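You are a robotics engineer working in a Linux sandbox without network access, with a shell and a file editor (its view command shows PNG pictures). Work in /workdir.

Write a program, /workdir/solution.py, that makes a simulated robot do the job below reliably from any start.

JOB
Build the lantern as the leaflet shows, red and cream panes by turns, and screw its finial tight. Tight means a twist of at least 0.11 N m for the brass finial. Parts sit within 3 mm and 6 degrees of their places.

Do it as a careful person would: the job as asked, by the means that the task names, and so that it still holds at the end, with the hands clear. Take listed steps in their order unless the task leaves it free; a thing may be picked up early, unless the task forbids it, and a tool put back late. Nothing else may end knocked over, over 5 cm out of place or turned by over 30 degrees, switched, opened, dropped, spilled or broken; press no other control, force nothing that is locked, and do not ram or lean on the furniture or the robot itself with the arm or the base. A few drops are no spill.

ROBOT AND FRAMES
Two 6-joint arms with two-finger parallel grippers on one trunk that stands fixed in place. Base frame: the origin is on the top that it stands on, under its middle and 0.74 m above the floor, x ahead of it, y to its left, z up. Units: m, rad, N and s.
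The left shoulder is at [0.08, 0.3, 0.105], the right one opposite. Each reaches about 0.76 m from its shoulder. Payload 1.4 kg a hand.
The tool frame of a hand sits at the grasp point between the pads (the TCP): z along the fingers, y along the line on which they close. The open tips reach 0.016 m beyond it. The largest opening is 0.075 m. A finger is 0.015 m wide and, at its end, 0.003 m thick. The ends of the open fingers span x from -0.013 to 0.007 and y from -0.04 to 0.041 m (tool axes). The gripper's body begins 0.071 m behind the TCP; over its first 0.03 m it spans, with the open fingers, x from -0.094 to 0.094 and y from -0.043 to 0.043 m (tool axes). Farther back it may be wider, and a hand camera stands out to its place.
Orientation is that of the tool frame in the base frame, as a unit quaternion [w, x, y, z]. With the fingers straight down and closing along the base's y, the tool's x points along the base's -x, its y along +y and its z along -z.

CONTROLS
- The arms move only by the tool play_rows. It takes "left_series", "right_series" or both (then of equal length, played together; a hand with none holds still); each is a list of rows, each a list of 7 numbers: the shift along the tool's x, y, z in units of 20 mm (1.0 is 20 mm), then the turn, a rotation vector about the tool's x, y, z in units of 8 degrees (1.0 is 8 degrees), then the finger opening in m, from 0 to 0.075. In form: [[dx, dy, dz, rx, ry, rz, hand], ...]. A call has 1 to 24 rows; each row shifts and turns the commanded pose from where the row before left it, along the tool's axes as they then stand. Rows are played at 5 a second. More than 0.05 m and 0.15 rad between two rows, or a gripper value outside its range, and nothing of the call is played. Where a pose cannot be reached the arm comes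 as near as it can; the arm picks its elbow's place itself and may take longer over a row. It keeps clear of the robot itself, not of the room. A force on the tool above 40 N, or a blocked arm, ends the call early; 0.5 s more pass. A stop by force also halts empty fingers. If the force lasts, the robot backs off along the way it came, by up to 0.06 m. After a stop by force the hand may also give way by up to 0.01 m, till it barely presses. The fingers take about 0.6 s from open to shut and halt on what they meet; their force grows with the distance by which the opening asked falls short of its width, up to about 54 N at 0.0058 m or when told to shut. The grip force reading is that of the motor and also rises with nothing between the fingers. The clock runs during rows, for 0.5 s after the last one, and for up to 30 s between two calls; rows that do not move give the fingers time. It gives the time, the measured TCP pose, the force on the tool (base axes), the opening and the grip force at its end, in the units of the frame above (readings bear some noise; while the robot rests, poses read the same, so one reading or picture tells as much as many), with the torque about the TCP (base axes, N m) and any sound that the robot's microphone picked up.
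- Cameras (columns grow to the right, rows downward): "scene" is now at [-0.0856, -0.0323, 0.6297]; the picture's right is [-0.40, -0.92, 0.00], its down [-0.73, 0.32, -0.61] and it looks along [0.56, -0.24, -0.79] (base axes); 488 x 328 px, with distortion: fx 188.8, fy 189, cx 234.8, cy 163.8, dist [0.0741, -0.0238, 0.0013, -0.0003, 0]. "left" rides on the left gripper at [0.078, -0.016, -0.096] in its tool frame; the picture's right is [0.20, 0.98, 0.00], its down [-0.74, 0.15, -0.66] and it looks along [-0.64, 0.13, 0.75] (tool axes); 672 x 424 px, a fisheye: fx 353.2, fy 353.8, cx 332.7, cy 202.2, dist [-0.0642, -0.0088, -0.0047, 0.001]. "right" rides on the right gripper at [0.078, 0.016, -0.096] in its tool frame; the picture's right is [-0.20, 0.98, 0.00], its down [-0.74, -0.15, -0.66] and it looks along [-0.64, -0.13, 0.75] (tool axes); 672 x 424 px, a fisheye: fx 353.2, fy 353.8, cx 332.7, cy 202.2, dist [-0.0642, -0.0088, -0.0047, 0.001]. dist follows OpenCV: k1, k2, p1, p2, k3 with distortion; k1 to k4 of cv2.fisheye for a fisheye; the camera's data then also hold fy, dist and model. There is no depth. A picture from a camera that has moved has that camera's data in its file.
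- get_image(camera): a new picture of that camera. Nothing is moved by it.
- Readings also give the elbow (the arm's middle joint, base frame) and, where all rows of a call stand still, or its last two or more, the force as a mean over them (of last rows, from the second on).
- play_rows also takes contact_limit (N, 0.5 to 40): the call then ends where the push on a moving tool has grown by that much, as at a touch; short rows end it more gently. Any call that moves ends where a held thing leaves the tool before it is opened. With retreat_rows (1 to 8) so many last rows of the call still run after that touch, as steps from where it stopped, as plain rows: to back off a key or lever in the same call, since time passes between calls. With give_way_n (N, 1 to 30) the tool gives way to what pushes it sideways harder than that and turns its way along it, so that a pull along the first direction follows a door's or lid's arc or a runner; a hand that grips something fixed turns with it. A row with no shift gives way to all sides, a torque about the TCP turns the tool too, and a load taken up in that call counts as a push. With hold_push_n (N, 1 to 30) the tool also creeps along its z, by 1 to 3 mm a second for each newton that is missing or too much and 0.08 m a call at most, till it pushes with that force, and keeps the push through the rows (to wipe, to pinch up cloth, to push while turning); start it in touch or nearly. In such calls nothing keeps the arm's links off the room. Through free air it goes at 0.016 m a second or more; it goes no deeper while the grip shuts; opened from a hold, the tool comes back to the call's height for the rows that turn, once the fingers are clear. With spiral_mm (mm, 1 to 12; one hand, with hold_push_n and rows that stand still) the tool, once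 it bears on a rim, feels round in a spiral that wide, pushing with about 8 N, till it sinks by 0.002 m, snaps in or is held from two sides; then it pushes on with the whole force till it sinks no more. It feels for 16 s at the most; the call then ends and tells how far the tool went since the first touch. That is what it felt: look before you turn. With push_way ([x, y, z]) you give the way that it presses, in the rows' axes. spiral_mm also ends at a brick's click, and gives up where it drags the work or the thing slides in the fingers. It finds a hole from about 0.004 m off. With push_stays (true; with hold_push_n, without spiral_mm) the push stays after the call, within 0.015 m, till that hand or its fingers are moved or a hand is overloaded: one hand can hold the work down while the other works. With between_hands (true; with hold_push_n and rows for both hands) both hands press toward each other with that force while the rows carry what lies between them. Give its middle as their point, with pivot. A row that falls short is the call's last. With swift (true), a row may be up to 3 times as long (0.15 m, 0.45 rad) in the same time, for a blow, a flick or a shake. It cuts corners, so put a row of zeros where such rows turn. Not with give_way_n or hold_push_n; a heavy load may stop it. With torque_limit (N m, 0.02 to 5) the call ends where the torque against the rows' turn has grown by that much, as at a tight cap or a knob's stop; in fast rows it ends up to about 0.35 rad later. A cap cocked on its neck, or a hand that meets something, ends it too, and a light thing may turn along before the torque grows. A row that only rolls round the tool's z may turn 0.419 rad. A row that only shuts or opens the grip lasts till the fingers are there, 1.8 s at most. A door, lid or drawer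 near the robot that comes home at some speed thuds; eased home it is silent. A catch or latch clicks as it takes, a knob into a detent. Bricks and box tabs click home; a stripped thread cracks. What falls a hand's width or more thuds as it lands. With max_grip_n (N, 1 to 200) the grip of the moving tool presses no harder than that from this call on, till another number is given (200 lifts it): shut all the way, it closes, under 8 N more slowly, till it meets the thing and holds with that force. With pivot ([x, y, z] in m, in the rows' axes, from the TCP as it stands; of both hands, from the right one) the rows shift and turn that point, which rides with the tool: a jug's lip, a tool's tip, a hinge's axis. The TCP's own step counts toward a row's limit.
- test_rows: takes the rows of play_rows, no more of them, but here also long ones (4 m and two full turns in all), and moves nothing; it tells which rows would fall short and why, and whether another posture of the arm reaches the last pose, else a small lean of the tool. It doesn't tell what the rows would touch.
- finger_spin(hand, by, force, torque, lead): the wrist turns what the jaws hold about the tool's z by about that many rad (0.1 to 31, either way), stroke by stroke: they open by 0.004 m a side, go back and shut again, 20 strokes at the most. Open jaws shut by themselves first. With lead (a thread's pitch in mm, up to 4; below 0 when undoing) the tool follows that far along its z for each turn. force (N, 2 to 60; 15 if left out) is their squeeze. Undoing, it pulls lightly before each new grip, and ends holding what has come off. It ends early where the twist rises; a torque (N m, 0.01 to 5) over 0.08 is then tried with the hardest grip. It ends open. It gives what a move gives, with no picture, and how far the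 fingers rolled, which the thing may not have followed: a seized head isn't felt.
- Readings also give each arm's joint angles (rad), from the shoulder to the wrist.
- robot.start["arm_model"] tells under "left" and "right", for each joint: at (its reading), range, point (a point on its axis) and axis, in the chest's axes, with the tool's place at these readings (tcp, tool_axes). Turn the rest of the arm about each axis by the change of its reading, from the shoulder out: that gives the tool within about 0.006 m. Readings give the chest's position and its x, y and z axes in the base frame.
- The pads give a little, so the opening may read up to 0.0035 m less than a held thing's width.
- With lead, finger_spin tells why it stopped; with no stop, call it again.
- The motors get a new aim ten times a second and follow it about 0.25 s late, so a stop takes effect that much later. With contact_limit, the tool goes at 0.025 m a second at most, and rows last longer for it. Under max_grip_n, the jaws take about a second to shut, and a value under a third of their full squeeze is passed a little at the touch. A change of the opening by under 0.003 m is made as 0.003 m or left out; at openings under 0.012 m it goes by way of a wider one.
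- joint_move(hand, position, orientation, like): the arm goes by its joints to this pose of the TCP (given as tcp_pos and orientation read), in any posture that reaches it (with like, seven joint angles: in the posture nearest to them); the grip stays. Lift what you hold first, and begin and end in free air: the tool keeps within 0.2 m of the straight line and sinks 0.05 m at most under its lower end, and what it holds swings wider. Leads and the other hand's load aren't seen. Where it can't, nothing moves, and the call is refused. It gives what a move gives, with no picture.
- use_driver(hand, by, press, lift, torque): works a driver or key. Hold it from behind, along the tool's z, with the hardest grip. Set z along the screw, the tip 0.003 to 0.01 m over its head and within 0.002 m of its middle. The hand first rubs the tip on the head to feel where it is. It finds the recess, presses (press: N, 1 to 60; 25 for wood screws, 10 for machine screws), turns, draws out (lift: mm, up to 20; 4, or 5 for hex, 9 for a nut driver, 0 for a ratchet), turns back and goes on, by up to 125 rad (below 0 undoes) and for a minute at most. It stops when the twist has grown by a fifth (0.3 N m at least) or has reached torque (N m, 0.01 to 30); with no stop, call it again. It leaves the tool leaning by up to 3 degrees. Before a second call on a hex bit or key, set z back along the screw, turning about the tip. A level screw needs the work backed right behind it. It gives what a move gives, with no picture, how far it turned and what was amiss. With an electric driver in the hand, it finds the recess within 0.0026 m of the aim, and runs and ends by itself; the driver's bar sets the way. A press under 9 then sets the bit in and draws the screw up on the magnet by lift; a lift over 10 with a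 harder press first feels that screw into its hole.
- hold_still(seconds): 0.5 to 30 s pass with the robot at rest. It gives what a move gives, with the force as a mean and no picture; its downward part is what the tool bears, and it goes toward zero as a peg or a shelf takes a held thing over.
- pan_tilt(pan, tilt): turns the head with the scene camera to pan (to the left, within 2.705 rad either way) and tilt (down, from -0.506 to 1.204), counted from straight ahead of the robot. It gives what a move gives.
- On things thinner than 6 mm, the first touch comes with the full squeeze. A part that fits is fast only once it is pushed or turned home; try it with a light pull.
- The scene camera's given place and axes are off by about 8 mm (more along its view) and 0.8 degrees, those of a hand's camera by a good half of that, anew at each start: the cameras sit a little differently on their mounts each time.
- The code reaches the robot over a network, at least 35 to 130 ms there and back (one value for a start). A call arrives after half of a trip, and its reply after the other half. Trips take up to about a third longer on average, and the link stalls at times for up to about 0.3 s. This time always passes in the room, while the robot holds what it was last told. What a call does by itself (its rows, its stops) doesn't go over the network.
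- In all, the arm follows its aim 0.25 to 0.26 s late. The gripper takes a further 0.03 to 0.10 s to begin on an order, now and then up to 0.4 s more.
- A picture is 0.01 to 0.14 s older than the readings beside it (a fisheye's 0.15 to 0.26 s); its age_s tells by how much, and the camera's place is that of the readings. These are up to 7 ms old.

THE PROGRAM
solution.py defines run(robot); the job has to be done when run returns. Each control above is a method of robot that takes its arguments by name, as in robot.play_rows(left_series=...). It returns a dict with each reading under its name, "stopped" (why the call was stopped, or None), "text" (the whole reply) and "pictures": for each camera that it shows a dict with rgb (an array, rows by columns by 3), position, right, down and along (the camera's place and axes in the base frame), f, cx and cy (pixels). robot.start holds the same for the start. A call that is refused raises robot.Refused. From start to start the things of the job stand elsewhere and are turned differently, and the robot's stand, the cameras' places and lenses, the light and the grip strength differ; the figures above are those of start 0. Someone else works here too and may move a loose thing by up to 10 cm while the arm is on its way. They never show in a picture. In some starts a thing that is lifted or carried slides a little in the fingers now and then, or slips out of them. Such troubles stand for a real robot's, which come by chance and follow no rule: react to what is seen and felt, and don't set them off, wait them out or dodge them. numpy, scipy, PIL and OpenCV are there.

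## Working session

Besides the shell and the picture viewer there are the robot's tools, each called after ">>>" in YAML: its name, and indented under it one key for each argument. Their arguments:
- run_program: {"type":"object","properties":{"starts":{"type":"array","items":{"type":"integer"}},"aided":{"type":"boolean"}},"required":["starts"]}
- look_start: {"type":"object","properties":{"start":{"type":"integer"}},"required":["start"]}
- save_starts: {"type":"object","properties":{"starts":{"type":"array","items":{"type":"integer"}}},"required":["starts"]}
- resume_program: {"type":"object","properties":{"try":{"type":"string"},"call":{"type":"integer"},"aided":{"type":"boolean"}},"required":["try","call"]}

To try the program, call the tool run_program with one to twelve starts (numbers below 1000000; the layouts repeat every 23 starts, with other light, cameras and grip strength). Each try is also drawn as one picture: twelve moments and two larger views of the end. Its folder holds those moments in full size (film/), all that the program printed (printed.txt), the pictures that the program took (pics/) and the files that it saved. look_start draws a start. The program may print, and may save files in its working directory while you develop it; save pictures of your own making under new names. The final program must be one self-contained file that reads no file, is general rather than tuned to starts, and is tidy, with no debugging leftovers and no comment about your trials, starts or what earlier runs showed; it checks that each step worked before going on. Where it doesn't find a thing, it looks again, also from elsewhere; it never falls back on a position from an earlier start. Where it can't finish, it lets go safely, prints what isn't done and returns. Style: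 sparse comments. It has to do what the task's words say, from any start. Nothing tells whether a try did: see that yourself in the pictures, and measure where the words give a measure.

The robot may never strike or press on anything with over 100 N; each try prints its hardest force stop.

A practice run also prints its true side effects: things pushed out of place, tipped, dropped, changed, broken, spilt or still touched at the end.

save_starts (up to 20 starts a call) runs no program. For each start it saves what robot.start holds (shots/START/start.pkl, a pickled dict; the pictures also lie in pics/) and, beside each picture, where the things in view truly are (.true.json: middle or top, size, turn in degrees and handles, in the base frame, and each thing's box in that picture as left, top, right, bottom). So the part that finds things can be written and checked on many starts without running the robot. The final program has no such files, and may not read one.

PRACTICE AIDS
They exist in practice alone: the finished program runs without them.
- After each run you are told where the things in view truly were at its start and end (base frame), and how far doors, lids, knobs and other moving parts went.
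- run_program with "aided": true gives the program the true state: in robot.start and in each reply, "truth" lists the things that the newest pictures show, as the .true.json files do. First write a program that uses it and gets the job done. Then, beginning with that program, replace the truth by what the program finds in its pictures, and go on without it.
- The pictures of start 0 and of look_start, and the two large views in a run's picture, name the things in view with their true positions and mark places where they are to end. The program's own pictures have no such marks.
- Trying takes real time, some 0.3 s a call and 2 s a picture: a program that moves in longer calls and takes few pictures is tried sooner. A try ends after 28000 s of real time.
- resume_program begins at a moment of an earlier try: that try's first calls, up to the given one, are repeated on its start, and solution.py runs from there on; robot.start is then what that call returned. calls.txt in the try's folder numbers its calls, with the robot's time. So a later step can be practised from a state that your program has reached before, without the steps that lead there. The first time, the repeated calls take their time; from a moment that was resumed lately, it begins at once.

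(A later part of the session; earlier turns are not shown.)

```bash
cd /workdir; cat src/g_work.py src/h_hand.py
```

```text
# ---------------------------------------------------------------- the workplace

class Part:
    """A loose part with its pose, or one that sits on a host."""

    def __init__(self, name, model, t=None, host=None):
        self.name, self.model = name, model
        self.leave(t, host)

    def leave(self, t, host=None):
        self.place, self.host, self.astray = t, host, False

    @property
    def pose(self):
        return placed(self.place, self.host)

    def solids(self):
        return [moved_solid(s, self.pose) for s in self.model.solids]


class Lost(Trouble):
    """A part is not where it was."""

    def __init__(self, part):
        super().__init__(f"the {part.name} is not where it was")
        part.astray = True


def placed(t, host):
    return t if host is None else host.pose @ t


def level(t):
    return flat(t[0, 3], t[1, 3], heading(t[:3, 0]))


def found(t, name):
    if t is None:
        raise Trouble(f"the {name} is not to be seen")
    return t


def reaching(side, radius, around, z, yaw=0, tilt=0, out=0):
    """A tool pose by its radius and bearing from the shoulder; angles in degrees."""
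    p = shoulder(side) * [1, 1, 0] + bearing(around * DEG) * radius + z * Z
    return pose(p, rot(bearing((around - 90) * DEG) * out * DEG) @ hand_axes((around + yaw) * DEG, tilt * DEG))


SURVEY = ([(0.15, a, 0.195, 0, 14) for a in (-50, -15, 20, 55)]
          + [(0.25, a, 0.205, -80, 0, 15) for a in (55, 20, -15)]
          + [(0.25, a, 0.205, 80, 0, 15) for a in (-15, -50, -85)]
          + [(0.36, a, 0.205, 80, 0, 20) for a in (-50, -20, 15)])
ROUGH = np.r_[[6 * MM] * 3, [1.2 * DEG] * 3]
WIDE = (8, 6, 5, 4, 3, 2, 2, 1.5)


class Workplace:
    """Knows where everything is, and moves a hand among it."""

    def __init__(self, robot):
        self.arm, self.other = Arm(robot, "right"), Arm(robot, "left")
        self.base, self.roof = Part("base", BASE), Part("roof", ROOF)
        self.candle, self.finial = Part("candle", CANDLE), Part("finial", FINIAL)
        self.rack, self.post_rack = Part("pane rack", PANE_RACK), Part("post rack", POST_RACK)
        self.parts, self.posts, self.panes, self.fixed = [], [], [], []
        self.held = self.in_hand = self.left_holds = None
        self.offsets = itertools.cycle((0, 12, -12, 6, -6))

    def known(self, *without):
        """The parts that are thought to be where they were last seen."""
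        return [p for p in self.parts if p not in without and self.held not in (p, p.host or p)
                and (p is self.base or not p.astray or self.held is not None)]

    def things(self, *without):
        return self.fixed + [s for p in self.known(*without) for s in p.solids()]

    def solids(self, *without):
        return self.things(*without) + self.other.bulk(self.other.q, self.other.width)

    def built(self):
        return [p for p in self.parts if self.base in (p, p.host)]

    def racked(self):
        return [p for p in self.panes if p.host is self.rack and p is not self.held]

    def lantern(self):
        """A model of the base with what is built on it."""
        m = Model().include(BASE, np.eye(4))
        for part in self.parts:
            if part.host is self.base and part.name in ("post", "roof"):
                m.include(part.model, part.place)
            elif part.host is self.base:
                m.solids += [moved_solid(s, part.place) for s in part.model.solids]
        return m

    def covers(self, pic, *without):
        """The solids that may hide something in a picture."""
        carried = self.held is not None and self.held not in without
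        return self.solids(*without) + ([moved_solid(s, pic.tool @ self.in_hand) for s in self.held.model.solids]
                                        if carried else [])

    def room(self, *without, opening=None):
        load = None if self.held is None else moved_balls(self.held.model.balls, self.in_hand)
        return Room(self.arm, self.solids(*without), load, opening)

    def way_to(self, tool):
        room, (goal, spare) = self.room(), self.arm.motors(tool)
        if spare <= -0.005:
            return None
        margins = [0.028, 0.018] if self.held is None else [0.012] if self.held in self.panes else [0.018]
        paths = (room.route(self.arm.q, goal, margin) for margin in [m + self.arm.doubt for m in margins] + [0.009])
        return next((room.paced(self.arm.q, path) for path in paths if path), None)

    def travel(self, tool):
        path = self.way_to(tool)
        if path is None:
            raise Trouble("no free way for the hand")
        if not self.arm.follow(path, 0.5 if self.held in self.panes else 1.0):
            self.arm.play([])
            self.check_grip()
            raise Trouble("the hand was stopped on its way")
        if self.arm.thud:
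            self.check_grip()
            raise Trouble("something has fallen")

    def check_grip(self):
        if self.held is not None and self.arm.width < 0.002:
            part, self.held, self.arm.load = self.held, None, 0.0
            part.leave(self.arm.tool @ self.in_hand)
            raise Lost(part)

    def open_to(self, opening):
        """Sets the empty fingers, once nothing stands in their way."""
        rooms = [self.room(opening=o) for o in np.linspace(self.arm.opening, opening, 4)]
        for _ in range(5):
            if min(room.clearance(self.arm.q) for room in rooms) < min(0.005, rooms[0].clearance(self.arm.q)) - MM:
                self.arm.slide(eased(self.arm, shifted(self.arm.tool, Z * 0.015)), rest=0)
        self.arm.opening = opening

    @contextlib.contextmanager
    def left_hand(self):
        """Lets the hands change roles for a while."""
        self.arm, self.other, held, self.held = self.other, self.arm, self.held, None
        try:
            yield self.arm
        finally:
            self.arm, self.other, self.held = self.other, self.arm, held

    def withdraw_left(self):
        with self.left_hand() as arm:
            if self.left_holds is not None:
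                arm.relax()
                arm.grip(0.009, rest=6)
                arm.grip(0.022, rest=2)
                self.left_holds = None
            if arm.tool[2, 2] > -0.8:
                arm.slide(backed(arm.tool, 0.05), step=0.005, pace=0.2, rest=0)
                self.travel(reaching("left", 0.24, 10, 0.225, 0, 19))

    def viewpoints(self, point, count, distances, without):
        """Free tool poses that show a point from different sides."""
        room, others, options, chosen = self.room(), self.solids(*without), [], []
        for t in views_of(self.arm, point, distances):
            q, spare = self.arm.motors(t)
            eye = (t @ self.arm.mount())[:3, 3]
            if spare > 0.03 and room.clearance(q) > 0.02 and not hidden(point[None], eye, others, 0.004)[0]:
                options.append((t, q, unit(eye - point)))
        while options and len(chosen) < count:
            best = max(options, key=lambda o: min([length(o[2] - c[2]) for c in chosen] + [9])
                       - 0.1 * apart(o[1], self.arm.q))
            chosen.append(best)
            options = [o for o in options if length(o[2] - best[2]) > 0.15]
        return [t for t, _, _ in sorted(chosen, key=lambda c: c[1][5])]

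    def pictures_of(self, point, count, distances=(0.16, 0.2), without=()):
        pics = []
        for t in self.viewpoints(point, count, distances, without):
            self.travel(t)
            pics.append(self.arm.picture())
        return pics

    def rise(self):
        """Takes both hands up from where they start, and the left one aside."""
        for arm in (self.other, self.arm):
            p = arm.tool[:3, 3]
            around = bearing_from(arm.side, p) / DEG
            arm.slide(reaching(arm.side, radius_from(arm.side, p) - 0.02, around, 0.165, 0, 8), rest=0)
            aside = 40 if arm.side == "left" else around
            arm.follow([arm.motors(reaching(arm.side, 0.24, aside, 0.225, 0, 19))[0]], rest=0)

    def look_round(self):
        """Pictures of the whole table from above, each time from other places."""
        pics, offset = [], next(self.offsets)
        for radius, around, *rest in SURVEY:
            tool = eased(self.arm, reaching("right", radius, around + offset, *rest))
            q = self.arm.motors(tool)[0]
            if not self.fixed:
                self.arm.follow([q])
            elif self.room().clearance(q) > 0.012 and self.way_to(tool):
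                self.travel(tool)
            else:
                continue
            pics.append(self.arm.picture(18 if self.arm.doubt else 6))
            if self.held is not None:
                blind_out(pics[-1], moved_balls(self.held.model.balls, pics[-1].tool @ self.in_hand))
        return pics

    def sightings(self, pics, part, others=()):
        fits = [(p, fit(p, part.model, part.pose, ROUGH, WIDE, others)) for p in pics]
        return [(p, f) for p, f in fits if f.seen > 120 and f.match > 0.55]

    def survey(self):
        """Finds all parts, and learns the arm's errors from how base and roof look from different sides."""
        arm, pics = self.arm, self.look_round()
        gains = TABLE_COLOUR / table_colour(pics)
        arm.gains = arm.gains * gains
        for pic in pics:
            pic.balance(gains)
        fingers = camera_on_hand("right", pics[:6])
        if fingers:
            arm.errors[MOUNT] = gap(CAMERA["right"], fingers[0])

        def adjust(*sightings):
            found(sightings[0] or None, "base")
            places = calibrate(arm, [seen for seen in sightings if seen], fingers)
            for part, t in zip((self.base, self.roof), places):
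                part.leave(t)
            for p in pics:
                arm.place(p)

        for pic in pics:
            arm.place(pic, 8)
        base, loose = self.base, [self.roof, self.candle, self.finial]
        adjust([(p, f) for p in pics for f in [spot_base(p)] if f])
        adjust(self.sightings(pics, base))
        table = TableMap(pics)
        self.list_racks(table, [base])
        for part in loose:
            part.leave(found(self.seek(part, table), part.name))
            self.parts.append(part)
        pics += self.pictures_of(apply(base.pose, 0.025 * Z), 5, (0.19,), [base])
        if fit(pics[-1], BASE, base.pose, ROUGH, WIDE, self.solids(base)).match < 0.35:
            raise Lost(base)
        for _ in range(2):
            adjust(*(self.sightings(pics, p, self.solids(p)) for p in (base, self.roof)))
        self.list_racks(TableMap(pics), [base] + loose)

    def list_racks(self, table, loose):
        """Notes both racks with their stock, and the leaflet, the other kit and the trunk as things to keep off."""
        posts = level(found(find_post_rack(table), "post rack"))
        panes = level(found(find_pane_rack(table), "pane rack"))
        self.post_rack.leave(posts)
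        self.rack.leave(panes)
        self.posts = [Part("post", POST, posts @ t) for t in POST_PLACES]
        self.panes = [Part("pane", RED, t, self.rack) for t in PANE_PLACES]
        self.posts.sort(key=lambda p: p.pose[:2, 3] @ (0.3, 1))
        self.panes.sort(key=lambda p: p.pose[0, 3])
        self.parts = loose + self.posts + self.panes
        leaflet = pose(X * (self.panes[-1].pose[0, 3] + 0.062), rot(Y * 15 * DEG))
        self.fixed = [moved_solid(POST_RACK.solids[-1], posts), moved_solid(PANE_RACK.solids[-1], panes),
                      box_solid((0, -1, -0.1), (0.3, 1, 0.5), leaflet),
                      box_solid((0.12, posts[1, 3] + 0.1, 0), (1, 1, 0.07)),
                      box_solid((-0.075, -0.045, 0), (0.015, 0.045, 0.7))]
        reds = np.array([redness(table.pics, p.pose, self.solids(p)) for p in self.panes])
        if np.isnan(reds).any() or np.sort(reds)[3] - np.sort(reds)[2] < 0.15:
            raise Trouble("red and cream panes can't be told apart")
        for k in np.argsort(reds)[:3]:
            self.panes[k].model = CREAM

    def seek(self, part, table):
        """Searches the table for a part."""
        near = [p for p in (self.base, self.roof) if p is not part and p is not self.held and p in self.parts]
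        if part is self.base:
            taken = [(p.pose[:3, 3], 0.14) for p in near if p.host is None]
            t = find_hexagon(table, self.lantern(), self.solids(*self.built()), taken)
            return t if t is None else same_turn(t, part.pose)
        others = self.solids(part)
        if part is self.roof:
            return find_hexagon(table, ROOF, others, [(self.base.pose[:3, 3], 0.14)])
        if part is self.candle:
            return find_candle(table, others, [])
        if part is self.finial:
            return find_finial(table, others, [(self.base.pose[:3, 3], 0.09)])
        return None

    def scour(self, part, pics):
        """Finds a part that has fallen or been knocked over, and looks at it from close by."""
        model, others, before = part.model, self.solids(part), part.pose
        alike = [p for p in self.known(part) if model is not CANDLE or p.model is CREAM]
        known = [moved_balls(p.model.balls, p.pose) for p in alike]
        fits, tried = [refine(pics, model, t, others) for t in [before] + strays(pics, model, known, before[:3, 3])], []
        for match, t in sorted(fits, key=lambda f: -f[0]):
            middle = apply(t, model.middle)
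            if match > 0.4 and len(tried) < 3 and all(length(middle - p) > 0.01 for p in tried):
                tried.append(middle)
                part.leave(t)
                match, t = refine(pics + self.pictures_of(middle, 4, without=[part]), model, t, others)
                if match > 0.56:
                    return t if part.name in ("pane", "roof") else t @ flat(0, 0, heading(-t[2]))
        part.leave(before)
        raise Lost(part)

    def locate(self, part, table):
        """Looks for a part where it was, and then all over the table."""
        if part.host is not None or part.name not in ("post", "pane"):
            model, own = (self.lantern(), self.built()) if part is self.base else (part.model, [part])
            least = 0.33 if self.roof in own[1:] else 0.5
            t = best_of([confirm(table.pics, model, [part.pose], ROUGH / 3, self.solids(*own), 20)], 1.0, least)
            if t is not None:
                return part.leave(t if part.host is None else part.place, part.host)
        t = self.seek(part, table)
        part.leave(self.scour(part, table.pics) if t is None and part is not self.base else found(t, part.name))


# ---------------------------------------------------------------- picking and placing

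def spin(a):
    return flat(0, 0, a * DEG)


def hold(height, tilt, back=0.0, yaw=0.0):
    """A tool pose in a part's axes; angles in degrees."""
    return spin(yaw) @ pose((-back, 0, height), hand_axes(0, tilt * DEG))


def pane_hold(height, tilt):
    """Beyond a tilt of 15 degrees the camera no longer sees the pane's foot."""
    return hold(height, tilt, 0.016 - tilt * 0.0005, 90)


def tip_hold(height, tilt, reach):
    """A hold on a lying part, in which the fingertips come so far beyond its middle."""
    tips = 0.016 * abs(np.sin(tilt * DEG)) + 0.006 * abs(np.cos(tilt * DEG))
    return hold(height, tilt, np.sign(tilt) * (tips - reach))


def tip_holds(model, heights, reaches):
    """Those at all angles in which the part stays clear of the palm."""
    tilts = (-130, -116, -103, -90, -76, -62, -50, -35, -20, 20, 35, 45, 56, 64, 76, 90, 103, 116, 124)
    holds = [(abs(t) / 30 - 150 * r + 15 * (heights[0] - h), tip_hold(h, t, r))
             for h, r, t in itertools.product(heights, reaches, tilts)]
    return [(cost, g) for cost, g in holds if moved_balls(model.balls, inv(g))[:, 2].min() > -0.048]


# How a part is gripped and seated. holds are (cost, tool pose) choices, turns the motions that leave the part the same,
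# depth how far it goes into its seat, and play how far off it may land there, across the fingers and along them.
Grasp = collections.namedtuple("Grasp", "holds turns width opening force depth play spread weight", defaults=[0.0])

ROUND = [spin(a) for a in range(0, 360, 15)]
GRASPS = {
    "base": Grasp([(abs(t - 4) / 20, hold(0.0378, t)) for t in (-4, 4, 12)], ROUND,
                  0.0462, 0.062, 40, 0.012, None, ON_TABLE, 5.0),
    "candle": Grasp([(abs(t - 8) / 20, hold(0.04, t)) for t in (-8, 0, 8, 16, 24)], ROUND,
                    0.038, 0.06, 20, 0.009, (1.2 * MM, 1.2 * MM), ON_TABLE),
    "post": Grasp([(abs(t - 10) / 20 + 250 * (h - 0.133), hold(h, t)) for t in range(2, 27, 4) for h in (0.133, 0.143)],
                  ROUND, 0.0126, 0.032, 45, 0.012, (1.6 * MM, 1.6 * MM), np.r_[3 * MM, 3 * MM, MM, DEG, DEG, DEG]),
    "pane": Grasp([(abs(t - 10) / 20 + 1.2 * (t > 15) + cost, pane_hold(h, t))
                   for t in range(0, 26, 5) for cost, h in ((0, 0.114), (0.5, 0.122), (1.5, 0.106))], ROUND[::12],
                  0.005, 0.032, 50, 0.013, (0.6 * MM, 1.1 * MM),
                  np.r_[3 * MM, 3 * MM, MM, 0.3 * DEG, 2 * DEG, 1.5 * DEG]),
    "roof": Grasp([(abs(t - 20) / 20, hold(0.056, t, 0, yaw)) for t in (14, 20, 26, 32) for yaw in (0, 15, 30, 45)],
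                  ROUND[::4], 0.0296, 0.05, 50, 0.012, (1.5 * MM, 1.5 * MM), ON_TABLE, 2.0),
    "finial": Grasp([(abs(t - 52) / 20, hold(0.017, t, 0.008)) for t in (34, 40, 46, 52, 58, 64)], ROUND,
                    0.0248, 0.048, 30, 0.0035, (0.9 * MM, 0.9 * MM), ON_ITS_SIDE),
}

# Grasps that only serve to put a part down another way.
FALLEN = np.r_[3 * MM, 3 * MM, 0.7 * MM, 0.3 * DEG, 0.3 * DEG, 2 * DEG]
MAKESHIFTS = {name: [GRASPS[name]._replace(**change) for change in changes] for name, changes in {
    "candle": [dict(holds=tip_holds(CANDLE, [0.035], [0.008]), spread=ON_ITS_SIDE)],
    "post": [dict(holds=tip_holds(POST, [0.118, 0.09], [0.004, 0.01]), spread=FALLEN,
                  turns=ROUND + [t @ upended(POST) for t in ROUND])],
    "pane": [dict(holds=[(10 * (0.11 - h) + t / 30, hold(h, t, 0.004, 90))
                         for t in (10, 20, 45, 60) for h in (0.106, 0.096, 0.086)]),
             dict(holds=[(cost + 5, g) for cost, g in tip_holds(RED, [0.12, 0.09, 0.05, 0.012], [0.0005, 0.007])],
                  width=PANE[1], opening=0.066, force=20, spread=FALLEN)],
    "finial": [dict(holds=[(abs(t - 90) / 8, tip_hold(0.014, s * t, 0.008))
                           for t in (48, 62, 76, 90, 104, 118, 132) for s in (1, -1)])],
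}.items()}

# A flat pane can only be taken by its edges, and topples if it is stood up so; the left hand takes it over instead.
EDGEWISE = MAKESHIFTS["pane"][1]
HANDING = EDGEWISE._replace(holds=[(cost, g) for cost, g in EDGEWISE.holds
                                   if g[2, 3] > 0.08 and -40 * DEG < np.arctan2(g[0, 2], -g[2, 2]) < 95 * DEG])
SIDE_HOLDS = [hold(height, side * tilt, side * 0.008, yaw) for height in (0.025, 0.068)
              for tilt in (75, 90, 105) for side in (1, -1) for yaw in (90, -90)]
SIDE_OPENING = 0.046

EAVE = BASE_R * np.cos(30 * DEG)
PINCHES = [spin(side) @ pose((EAVE + 0.008, 0, 0.015), hand_axes(np.pi, 90 * DEG)) @ spin(roll)
           for side in range(30, 360, 60) for roll in (-90, 90)]


def squeezed(in_hand, flat_sided):
    """A part's pose in the tool's axes, once the pads have centred it."""
    side, z = in_hand[:3, np.abs(in_hand[1, :2]).argmax()], in_hand[:3, 2]
    t = turned(in_hand, swing(side, Y * np.sign(side[1])) if flat_sided else swing(z, z * [1, 0, 1]), np.zeros(3))
    return shifted(t, -Y * t[1, 3])


def between_pads(in_hand, wobble):
    """The covariance of a held part's pose; it slides and turns mostly in the pads' plane."""
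    root = spread_at(np.eye(4), [1.5 * MM, 0.6 * MM, 1.5 * MM, wobble, DEG, wobble], in_hand)
    return root @ root.T


class Search:
    """Where a seat may lie from where it was seen, given the taps that missed it."""
    STEP = 0.2 * MM

    def __init__(self, play):
        steps = np.arange(-30, 31) * self.STEP
        self.grid, self.play = np.stack(np.meshgrid(steps, steps, indexing="ij"), -1), np.array(play)
        far = ((self.grid / [0.7 * MM, 1.2 * MM]) ** 2).sum(-1)
        self.odds, self.taps = np.exp(-far / 2) + 0.05 * np.exp(-far / 12), 0

    def hits(self, at):
        return 0.85 * np.exp(-0.7 * (((self.grid - at) / self.play) ** 2).sum(-1) ** 2)

    def missed(self, at):
        self.odds *= 1 - self.hits(at)
        self.taps += 1

    def best(self):
        merit = cv2.filter2D(self.odds, -1, self.hits(0.0), borderType=cv2.BORDER_CONSTANT)
        return self.grid[np.unravel_index(merit.argmax(), merit.shape)]


def way_out(arm, tool):
    return [eased(arm, shifted(tool, Z * h)) for h in (0.012, 0.024, 0.036)]


def backed(tool, back, aside=0.0):
    return tool @ pose((aside, 0, -back))


def ways_to_pinch(room, roof):
    """(merit, tool poses) choices that lead the left hand to the roof's eave, the roomiest first."""
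    ways = []
    for g, (share, first, second) in itertools.product(PINCHES, ((1.0, 0.11, 0.08), (0.3, 0.075, 0.055))):
        tools = [backed(roof @ g, *step) for step in ((first, 0.02), (second, 0.02), (0.03, 0.0), (0.0, 0.0))]
        space = min(min(0.2 * spare, room.clearance(q)) for q, spare in map(room.arm.motors, tools))
        if space > 0.008:
            ways.append((share * space, tools))
    return sorted(ways, key=lambda way: -way[0])


def strain(room, tools, least=0.0015):
    """How near tool poses come to the arm's limits and to other things; infinite where they fail."""
    solved = [room.arm.motors(t) for t in tools]
    spare = min(s for _, s in solved)
    if spare < 0.005:
        return np.inf
    clear = min(room.clearance(q) for q, _ in solved)
    if clear < least:
        return np.inf
    q = solved[0][0]
    return (max(0.0, 0.05 / spare - 0.5) + max(0.0, 0.008 / clear - 0.7) + 0.1 * abs(q[5])
            + 2 * max(0.0, 62 * DEG - q[2]))


def easiest(options, strain_of):
    """Of (cost, option) pairs, the least sum of cost and strain, and its option."""
    best = (np.inf, None)
    for cost, option in sorted(options, key=lambda o: o[0]):
        if cost >= best[0]:
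            break
        best = min(best, (cost + strain_of(option), option), key=lambda b: b[0])
    return best


class Reach:
    """How hard it is for the hand to hold a part with one grasp."""

    def __init__(self, arm, solids, grasp):
        self.arm, self.grasp = arm, grasp
        self.open, self.shut = (Room(arm, solids, None, opening) for opening in (grasp.opening, grasp.width))

    def effort(self, tool):
        """The strain of coming to the part with open fingers, and of lifting it out of its fit with shut ones."""
        near = strain(self.open, [tool, shifted(tool, Z * (self.grasp.depth + 0.005))])
        if np.isinf(near):
            return near
        return near + 0.5 * (strain(self.open, way_out(self.arm, tool)) + strain(self.shut, [tool]))

    def turn(self, t, g):
        """The least effort of a hold on the part at a pose, and the turn of the part that gives it."""
        return easiest([(0, s) for s in self.grasp.turns], lambda s: self.effort(t @ s @ g))

    def holds_at(self, t):
        """The (cost, hold) choices that work at a pose."""
        holds = [(cost + self.turn(t, g)[0], g) for cost, g in self.grasp.holds]
        return [(cost, g) for cost, g in holds if cost < np.inf]

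    def hold(self, start, target):
        """The easiest tool pose, in the part's axes, that takes it from one pose to another; or None."""
        def both_ends(g):
            cost = self.turn(start, g)[0]
            return cost if np.isinf(cost) else cost + self.turn(target, g)[0]

        g = easiest(self.grasp.holds, both_ends)[1]
        return g if g is None else self.turn(start, g)[1] @ g


def meeting(right, left, things, edge_hold, holds, rng):
    """Where a pane can pass to the left hand and back to one of holds: its pose and the left hand's, or None."""
    def way_in(tool):
        return [tool, backed(tool, 0.035), backed(tool, 0.07)]

    def regrip(reach, t):
        return easiest(holds, lambda g: reach.turn(t, g)[0])[0]

    def crowding(option):
        t, tool = option
        giver = right.bulk(right.motors(t @ edge_hold)[0], EDGEWISE.width)
        if min(Room(left, giver, None, SIDE_OPENING).clearance(left.motors(s)[0]) for s in way_in(tool)) < 0.012:
            return np.inf
        return regrip(Reach(right, things + left.bulk(left.motors(tool)[0], 0.02), GRASPS["pane"]), t)

    rights, lefts = Room(right, things, None, EDGEWISE.opening), Room(left, things, None, SIDE_OPENING)
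    usual, options = Reach(right, things, GRASPS["pane"]), []
    for *place, roll in rng.uniform((0.12, -0.15, 0, 0.04, -0.5), (0.36, 0.12, 2 * np.pi, 0.15, 0.5), (6000, 5)):
        t = flat(*place) @ pose(r=rot(X * roll))
        cost = strain(rights, way_in(t @ edge_hold)[:2], 0.012) + 10 * t[2, 3]
        if cost < np.inf and rights.gaps(moved_balls(RED.balls, t)).min() > 0.03 and regrip(usual, t) < np.inf:
            options += [(cost + strain(lefts, way_in(t @ g), 0.015), (t, t @ g))
                        for g in SIDE_HOLDS if (t @ g)[2, 2] > -0.7]
    return easiest(options, crowding)[1]
```

```bash
cd /workdir; cat src/j_finial.py src/k_job.py src/z_run.py; ls runs/063_start94; cat runs/063_start94/printed.txt; sed -n '690,830p' runs/063_start94/calls.txt | cut -c1-200
```

```text
# ---------------------------------------------------------------- the finial

TURNING = hold(0.02, 44, 0.005)
THREAD, TIGHT = 0.0065, 0.21


class Fitter(Builder):
    def __init__(self, robot):
        super().__init__(robot)
        self.tight, self.pinches_tried = False, itertools.count()

    def steady_roof(self):
        """The frame sways, so the left hand holds the roof by its eave while the finial is turned."""
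        pinch = self.learn_left_arm(self.roof.pose, next(self.pinches_tried))
        with self.left_hand() as arm:
            self.open_to(0.024)
            arm.sync()
            for back in (0.02, 0.0, -0.003):
                arm.slide(backed(pinch, back), step=0.004, pace=0.15, rest=0)
                arm.settle(backed(pinch, back))
                arm.play([], rest=2)
                f = fit(arm.picture(), self.lantern(), self.base.pose, NEARBY, WIDE)
                arm.origin = self.base.pose @ inv(f.pose) @ arm.origin
                if back > 0:
                    continue
                if 0.002 < arm.grip(0, max_grip_n=50, rest=6) < 0.008:
                    self.left_holds = self.roof
                    return
                arm.grip(0.024)
        raise Trouble("the left hand gets no hold of the roof")

    def see_finial(self):
        """How far the finial stands above the hub."""
        pic = self.arm.picture()
        self.see_roof(pic)
        f = fit(pic, FINIAL, self.finial.pose, np.r_[0.5 * MM, 0.5 * MM, 2 * MM, [0.3 * DEG] * 3], WIDE)
        if f.match > 0.35:
            self.finial.leave(pose(Z * max(HUB_TOP, (inv(self.roof.pose) @ f.pose)[2, 3])), self.roof)
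        return self.finial.place[2, 3] - HUB_TOP

    def round_finial(self, yaw):
        p = apply(self.base.pose, Z * (ROOF_Z + 0.001 + self.finial.place[2, 3]))
        return flat(p[0], p[1], bearing_from("right", p) + yaw * DEG, p[2]) @ TURNING

    def swing_to(self, yaw, **options):
        now = wrap(heading(self.arm.tool[:3, 2]) - heading(self.round_finial(0)[:3, 2])) / DEG
        yaws = np.linspace(now, yaw, 2 + int(abs(yaw - now) / 4.5))[1:]
        return self.arm.follow([self.arm.motors(self.round_finial(y))[0] for y in yaws], rest=0, **options)

    def stroke(self, start, end, pace):
        """Turns the finial by one swing of the wrist; true where the twist stops it."""
        arm = self.arm
        self.swing_to(start)
        arm.steer(ORIGIN, self.round_finial(start)[:3, 3], [MM, 1.5 * MM, 1.5 * MM])
        held = abs(arm.grip(0, max_grip_n=28, rest=5) - 2 * FINIAL_R) < 0.004
        halted = held and not self.swing_to(end, pace=pace, torque_limit=TIGHT)
        stopped = halted and "torque" in (arm.reply["stopped"] or "")
        arm.relax()
        arm.grip(0.042, rest=3)
        if not held:
            raise Lost(self.finial)
        return stopped

    def screw_finial(self):
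        self.open_to(0.042)
        self.travel(self.round_finial(30))
        stops = 0
        for n in range(48):
            if stops or n % 4 == 0:
                self.arm.sync()
                left = self.see_finial()
            if stops and left > 0.001:
                self.stroke(-40, 52, 0.5)
                stops = 0
            stops = stops + 1 if self.stroke(54, -42, 1.0 if left > 0.0018 else 0.5) else 0
            if stops == 2:
                self.tight = True
                return self.lift_hand()
        raise Trouble("the finial doesn't come tight")

    def fit_finial(self):
        seat = pose(Z * (HUB_TOP + THREAD))
        if self.left_holds is None:
            self.steady_roof()
        if self.finial.host is None:
            if self.held is None:
                self.fetch(self.finial, self.roof.pose @ seat)
            self.put(seat, self.roof)
        self.screw_finial()


# ---------------------------------------------------------------- the whole job

class Job(Fitter):
    def __init__(self, robot):
        super().__init__(robot)
        self.mishaps = (Trouble, robot.Refused, ValueError, LookupError)
        self.surveyed = False

    def regain(self):
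        """After a mishap, lifts the hand and looks where the loose parts are now."""
        self.arm.sync()
        with contextlib.suppress(Lost):
            self.check_grip()
        self.lift_hand()
        if self.left_holds is None:
            self.withdraw_left()
        if not self.surveyed:
            return
        if self.held is None:
            self.open_to(OPEN)
        table = TableMap(self.look_round())
        self.check_grip()
        if self.held is not self.base:
            self.locate(self.base, table)
            if self.roof.host is None:
                self.check_posts(table.pics)
        for part in self.parts:
            in_rack = part.name == "post" and lean(part.pose) < 20 * DEG
            if part not in (self.held, self.base) and (part.astray or part.host is None and not in_rack):
                self.locate(part, table)

    def work(self):
        """Takes the job up wherever it stands."""
        if not self.surveyed:
            self.survey()
            self.surveyed = True
        self.build_frame()
        self.fit_finial()

    def persevere(self, patience=6):
        """Works on through setbacks, until so many have come in a row with nothing gained."""
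        most, setbacks = -1, 0
        while setbacks < patience:
            try:
                if setbacks:
                    self.regain()
                else:
                    self.rise()
                return self.work()
            except self.mishaps as mishap:
                print(f"Setback: {mishap}.")
                setbacks = 1 if len(self.built()) > most else setbacks + 1
                most = max(most, len(self.built()))

    def stand_down(self):
        """Puts down what is still held, and takes both hands away."""
        with contextlib.suppress(*self.mishaps):
            self.check_grip()
            if self.held is not None:
                self.put_away()
        with contextlib.suppress(*self.mishaps):
            if self.held is not None:
                self.arm.lower(ORIGIN, 0.02)
                self.let_go(self.arm.tool @ self.in_hand)
        with contextlib.suppress(*self.mishaps):
            if self.left_holds in self.panes:
                self.other.lower(ORIGIN, 0.03)
            self.withdraw_left()
        with contextlib.suppress(*self.mishaps):
            if self.surveyed:
                aside = bearing_from("right", self.base.pose[:3, 3]) / DEG - 60
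                self.travel(reaching("right", 0.22, aside, 0.22, 0, 19))

    def report(self):
        loose = collections.Counter(p.name for p in self.parts if p.host in (None, self.rack) and p is not self.base)
        if self.tight:
            print("The lantern is built and its finial is tight.")
        elif self.surveyed:
            print("Not done:", *(f"{count} x {name} not fitted," for name, count in loose.items()), "finial not tight.")
        else:
            print("Not done: the parts were not all found, so nothing is built.")


def run(robot):
    job = Job(robot)
    job.persevere()
    job.stand_down()
    job.report()
calls.txt
film
film.png
pics
printed.txt
solution.py
Setback: the finial is not where it was.
Setback: the finial is not where it was.
Setback: the hand can't get at the finial.
Setback: the hand can't get at the finial.
Setback: the hand can't get at the finial.
Setback: the hand can't get at the finial.
Not done: 1 x finial not fitted, finial not tight.
690 1054.4 s play_rows
691 1056.9 s play_rows
692 1057.0 s get_image
693 1057.3 s get_image
694 1063.0 s play_rows
695 1064.0 s play_rows
696 1065.3 s play_rows
697 1065.4 s get_image
698 1071.4 s play_rows
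699 1075.0 s play_rows
700 1075.2 s get_image
701 1078.8 s play_rows
702 1078.9 s get_image
703 1082.6 s play_rows
704 1082.7 s get_image
705 1085.3 s joint_move
706 1086.7 s play_rows
707 1087.5 s play_rows
708 1088.4 s play_rows
709 1089.4 s play_rows
710 1089.5 s get_image
711 1091.8 s play_rows
712 1092.8 s play_rows
713 1093.7 s play_rows
714 1094.6 s play_rows
715 1095.6 s play_rows
716 1095.8 s get_image
717 1098.1 s play_rows
718 1113.7 s play_rows
719 1113.8 s get_image
720 1114.7 s joint_move
721 1116.7 s play_rows
722 1117.6 s play_rows
723 1118.5 s play_rows
724 1119.5 s play_rows
725 1119.6 s get_image
726 1122.5 s play_rows
727 1124.7 s play_rows
728 1124.8 s get_image
729 1134.9 s play_rows
730 1137.9 s play_rows
731 1138.0 s get_image
732 1139.1 s joint_move
733 1140.7 s play_rows
734 1141.6 s play_rows
735 1142.4 s play_rows
736 1143.2 s play_rows
737 1144.3 s play_rows
738 1146.1 s play_rows
739 1147.3 s play_rows
740 1149.9 s play_rows
741 1155.5 s play_rows
742 1155.6 s get_image
743 1156.5 s joint_move
744 1158.5 s play_rows
745 1159.3 s play_rows
746 1160.4 s play_rows
747 1160.5 s get_image
748 1163.3 s play_rows
749 1165.8 s play_rows
750 1165.9 s get_image
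751 1177.0 s play_rows
752 1177.8 s joint_move
753 1179.0 s play_rows
754 1179.8 s joint_move
755 1182.3 s play_rows
756 1186.0 s play_rows
757 1186.1 s get_image
758 1189.2 s play_rows
759 1189.2 s get_image
760 1193.4 s play_rows
761 1193.5 s get_image
762 1198.6 s play_rows
763 1198.8 s get_image
764 1205.3 s play_rows
765 1209.7 s play_rows
766 1209.8 s get_image
767 1215.5 s play_rows
768 1218.5 s play_rows
769 1218.6 s get_image
770 1221.9 s play_rows
771 1222.0 s get_image
772 1224.6 s play_rows
773 1224.7 s get_image
774 1227.6 s play_rows
775 1227.7 s get_image
776 1230.4 s play_rows
777 1230.5 s get_image
778 1243.3 s play_rows
779 1246.4 s play_rows
780 1246.5 s get_image
781 1247.4 s joint_move
782 1249.4 s play_rows
783 1250.2 s play_rows
784 1251.3 s play_rows
785 1251.4 s get_image
786 1254.5 s play_rows
787 1256.9 s play_rows
788 1257.0 s get_image
789 1264.6 s play_rows
790 1266.0 s play_rows
791 1266.1 s get_image
792 1267.2 s joint_move
793 1269.0 s play_rows
794 1269.8 s play_rows
795 1270.7 s play_rows
796 1271.5 s play_rows
797 1272.3 s play_rows
798 1273.2 s play_rows
799 1275.0 s play_rows
800 1276.0 s play_rows
801 1278.4 s play_rows
802 1282.3 s play_rows
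803 1282.5 s get_image
804 1283.3 s joint_move
805 1285.2 s play_rows
806 1286.0 s play_rows
807 1286.8 s play_rows
808 1287.8 s play_rows
809 1288.0 s get_image
810 1290.8 s play_rows
811 1293.1 s play_rows
812 1293.2 s get_image
813 1302.9 s play_rows
814 1303.7 s joint_move
815 1304.9 s play_rows
816 1305.8 s joint_move
817 1307.8 s play_rows
818 1312.5 s play_rows
819 1312.6 s get_image
820 1315.5 s play_rows
821 1315.6 s get_image
822 1321.0 s play_rows
823 1321.1 s get_image
824 1326.9 s play_rows
825 1330.0 s play_rows
826 1330.1 s get_image
827 1335.8 s play_rows
828 1337.0 s play_rows
829 1337.1 s get_image
830 1340.0 s play_rows
```

```bash
cd /workdir; cat /tmp/t27.py; cat tools/replay.py; ls dev; cat dev/hooks.py; cat /tmp/t20.py; grep -n "FINIAL" src/c_models.py
```

```text
import sys; sys.path.insert(0,'/workdir/tools')
from replay import *
np.set_printoptions(precision=4,suppress=True,linewidth=180)
P=saved(63,94); w=surveyed(P); arm=w.arm
w.base.leave(flat(.292,-.2,84*DEG)); w.candle.leave(pose(Z*FLOOR),w.base)
for k,p in enumerate(w.posts): p.leave(socket_place(k),w.base)
for k,p in enumerate(w.panes): p.leave(slot_place(k),w.base)
w.roof.leave(pose(Z*ROOF_Z),w.base)
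pic=picof(arm,P[817],4); f=hunt(pic,w.lantern(),w.base.pose,w.base.pose,np.r_[8*MM,8*MM,2*MM,.5*DEG,.5*DEG,3*DEG]); print(f.match,f.pose[:3,3]); w.base.leave(level(f.pose))
w.other.q=P[770]['q']; w.other.width=.005; w.other.doubt=0; w.left_holds=w.roof
g0=hold(.017,64,.008)
for k,wd in ((802,.048),(805,.0248),(866,.048),(869,.0248)):
    P[k]['g']=wd; pic=picof(arm,P[k],4); t=pic.tool; g=t@inv(g0)
    f=hunt(between_fingers(pic) if wd<.03 else pic,FINIAL,g,t,np.r_[4*MM,3*MM,4*MM,3*DEG,5*DEG,3*DEG])
    h=inv(t)@f.pose; print(k,'match %.2f'%f.match,'finial',f.pose[:3,3],'lean %.1f'%(lean(f.pose)/DEG),'in hand: foot',h[:3,3]/MM,'z12',apply(h,.012*Z)/MM,'z20',apply(h,.0205*Z)/MM)
print('planned',apply(inv(g0),[[0,0,0],[0,0,.012],[0,0,.0205]])/MM)
w.held=w.finial; w.in_hand=squeezed(h,False); w.grasp=GRASPS['finial']; arm.q=P[869]['q']; arm.opening=0
seat=pose(Z*(HUB_TOP+THREAD)); turn=w.reach(w.finial,w.grasp).turn(placed(seat,w.roof),inv(w.in_hand))[1]
goal=eased(arm,w.over(seat@turn,w.roof,.005,.008*Z)); steps=w.way_to(goal); room=w.room()
if __name__=='__main__':
  for q in [arm.q]+steps[:26]:
    t=arm.tool_at(q); b=moved_balls(FINIAL.balls,t@w.in_hand); print(t[:3,3],(q/DEG).round(1),'clear %.1f low %.1f leeway %.2f'%(room.clearance(q)/MM,(b[:,2]-b[:,3]).min()/MM,leeway(q)))
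from st import *
import json,os
def saved(run,S):
    """pictures of a final-build run as log records, keyed by call"""
    st=pickle.load(open(f'/workdir/shots/{S}/start.pkl','rb')); out={}
    def cam(d):
        u,_,v=np.linalg.svd(np.array([d['right'],d['down'],d['along']],float).T); return pose(d['position'],u@v)
    M={}
    for side in('left','right'):
        M[side]=inv(forward(side,np.array(st[side+'_joint angles'])[[0,1,3,4,5,6]]))@cam(st['pictures'][side])
    for f in glob.glob(f'/workdir/runs/{run:03d}_start{S}/pics/*.json'):
        n,side=os.path.basename(f)[:-5].split('_')
        if side not in M: continue
        d=json.load(open(f)); d['rgb']=cv2.imread(f[:-5]+'.png')[...,::-1]; d['cam']=side
        d['q']=inverse(side,cam(d)@inv(M[side]))[0]; d['g']=.075; d['slack']=np.zeros(6); d['call']=int(n)
        if int(n): out[int(n)]=d
    ks=sorted(out)
    for a,b in zip(ks,ks[1:]):
        if out[a]['cam']==out[b]['cam']: out[b]['slack']=np.clip(-(out[b]['q']-out[a]['q'])/(.15*DEG),-1,1)
    return {k:out[k] for k in ks}
def surveyed(P,n1=13,n2=5):
    w=Job(FakeRobot()); w.other.q=w.other.motors(reaching('left',.24,40,.225,0,19))[0]; L=list(P.values())
    w.look_round=lambda:[picof(w.arm,d,18) for d in L[:n1]]
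    w.pictures_of=lambda *a,**k:[picof(w.arm,d,4) for d in L[n1:n1+n2]]
    w.arm.q=L[n1-1]['q']; w.survey(); w.surveyed=True; return w
drop.py
e1.py
e10.py
e2.py
e3.py
e4.py
e5.py
e6.py
e7.py
e8.py
e9.py
fin.py
hooks.py
lib0.py
lib1.py
p1.py
p10.py
p11.py
p12.py
p13.py
p14.py
p15.py
p16.py
p17.py
p18.py
p19.py
p2.py
p20.py
p21.py
p22.py
p23.py
p24.py
p3.py
p4.py
p5.py
p6.py
p7.py
p8.py
p9.py
trace.py


# ================================================================ development only
import pickle, time
np.set_printoptions(precision=4, suppress=True, linewidth=190)
LOG = []
REC = []
NAME = ['']
VERB = [True]
def tr(items, name): return [t for t in items if name in t['name']]
def dump():
    pickle.dump(LOG, open('log.pkl', 'wb')); pickle.dump(REC, open('rec.pkl', 'wb'))
def _picture(self, margin=4):
    r = self.robot.get_image(camera=self.side); d = dict(r['pictures'][self.side])
    d.update(name=NAME[0], cam=self.side, truth=r.get('truth'), q=self.q, slack=self.slack, g=self.width, errors=self.errors.copy(), origin=self.origin, time=self.reply['time_s'], rec=len(REC), fits=[])
    LOG.append(d); self.truth = r.get('truth')
    pic = Picture(d); pic.q, pic.slack, pic.width = self.q, self.slack, self.width; pic.index = len(LOG) - 1; pic.balance(self.gains); d['gains'] = self.gains
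    self.place(pic, margin); return pic
Arm.picture = _picture
def scene(robot):
    r = robot.get_image(camera='scene'); d = dict(r['pictures']['scene']); d.update(name=NAME[0], cam='scene', truth=r.get('truth'), fits=[]); LOG.append(d); return r.get('truth')
MARKS = [None]
_outline = outline
def outline(*a, **k):
    MARKS[0] = _outline(*a, **k); return MARKS[0]
_fit = fit
def fit(pics, model, guess, spread, *a, **k):
    f = _fit(pics, model, guess, spread, *a, **k)
    if NAME[0] != 'survey' and hasattr(pics, 'index') and not isinstance(pics, (list, tuple)):
        name = next((n for n, v in globals().items() if v is model), '?')
        LOG[pics.index]['fits'].append(dict(model=name, guess=guess, spread=spread, pose=f.pose, match=f.match, seen=f.seen, marks=MARKS[0][:, :3].astype(np.float32), hits=np.ones(len(MARKS[0]), bool)))
    return f
_read = Arm.read
def _logread(self, reply):
    _read(self, reply); self.torque = np.array(reply[self.side + '_torque'])
    extra = [l for l in reply['text'].split('\n') if l and not l.startswith(('time_s', 'left_', 'right_', 'chest', 'head pan', 'right joints allow', 'left joints allow', 'stops so far: ')) or 'stopped' in l]
    REC.append(dict(name=NAME[0], side=self.side, t=reply['time_s'], q=self.q, aim=getattr(self, 'aim', None), f=self.force, T=self.torque, g=self.width, gf=reply[self.side + '_grip_force'], tool=self.tool, extra=extra))
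    if VERB[0] and len(REC) > 2 and (extra or reply.get('stopped')): say('   [%s %.1f]' % (NAME[0], reply['time_s']), *extra)
Arm.read = _logread
def mm(v): return np.round(np.asarray(v) / MM, 1)
def six(d): return np.round(np.asarray(d) / np.r_[[MM] * 3, [DEG] * 3], 1)
def show(a, tag=''):
    t = a.tool
    print(tag, 't', a.reply['time_s'], 'p', mm(t[:3, 3]), 'aim-q', None if a.aim is None else np.round((a.aim - a.q) / DEG, 1), 'F', a.force, 'T', a.torque, 'g', a.width, a.reply[a.side + '_grip_force'])
def run(robot):
    try: probe(robot)
    finally: dump()
import sys; sys.path.insert(0,'/workdir/tools')
from replay import *
run,S=int(sys.argv[1]),int(sys.argv[2]); ks=list(map(int,sys.argv[4:])); P=saved(run,S); ims=[]
for k in ks:
    im=np.ascontiguousarray(bright(P[k]['rgb'][...,::-1])[::-1,::-1]); cv2.putText(im,str(k),(3,14),0,.5,(0,255,255),1); ims.append(im)
mont(ims,sys.argv[3],2,1)
7:POST_LENGTH, CANDLE_TOP, FINIAL_R = 0.146, 0.0455, 0.0125
207:BASE, POST, CANDLE, ROOF, FINIAL = make_base(), make_post(), make_candle(), make_roof(), make_finial()
```

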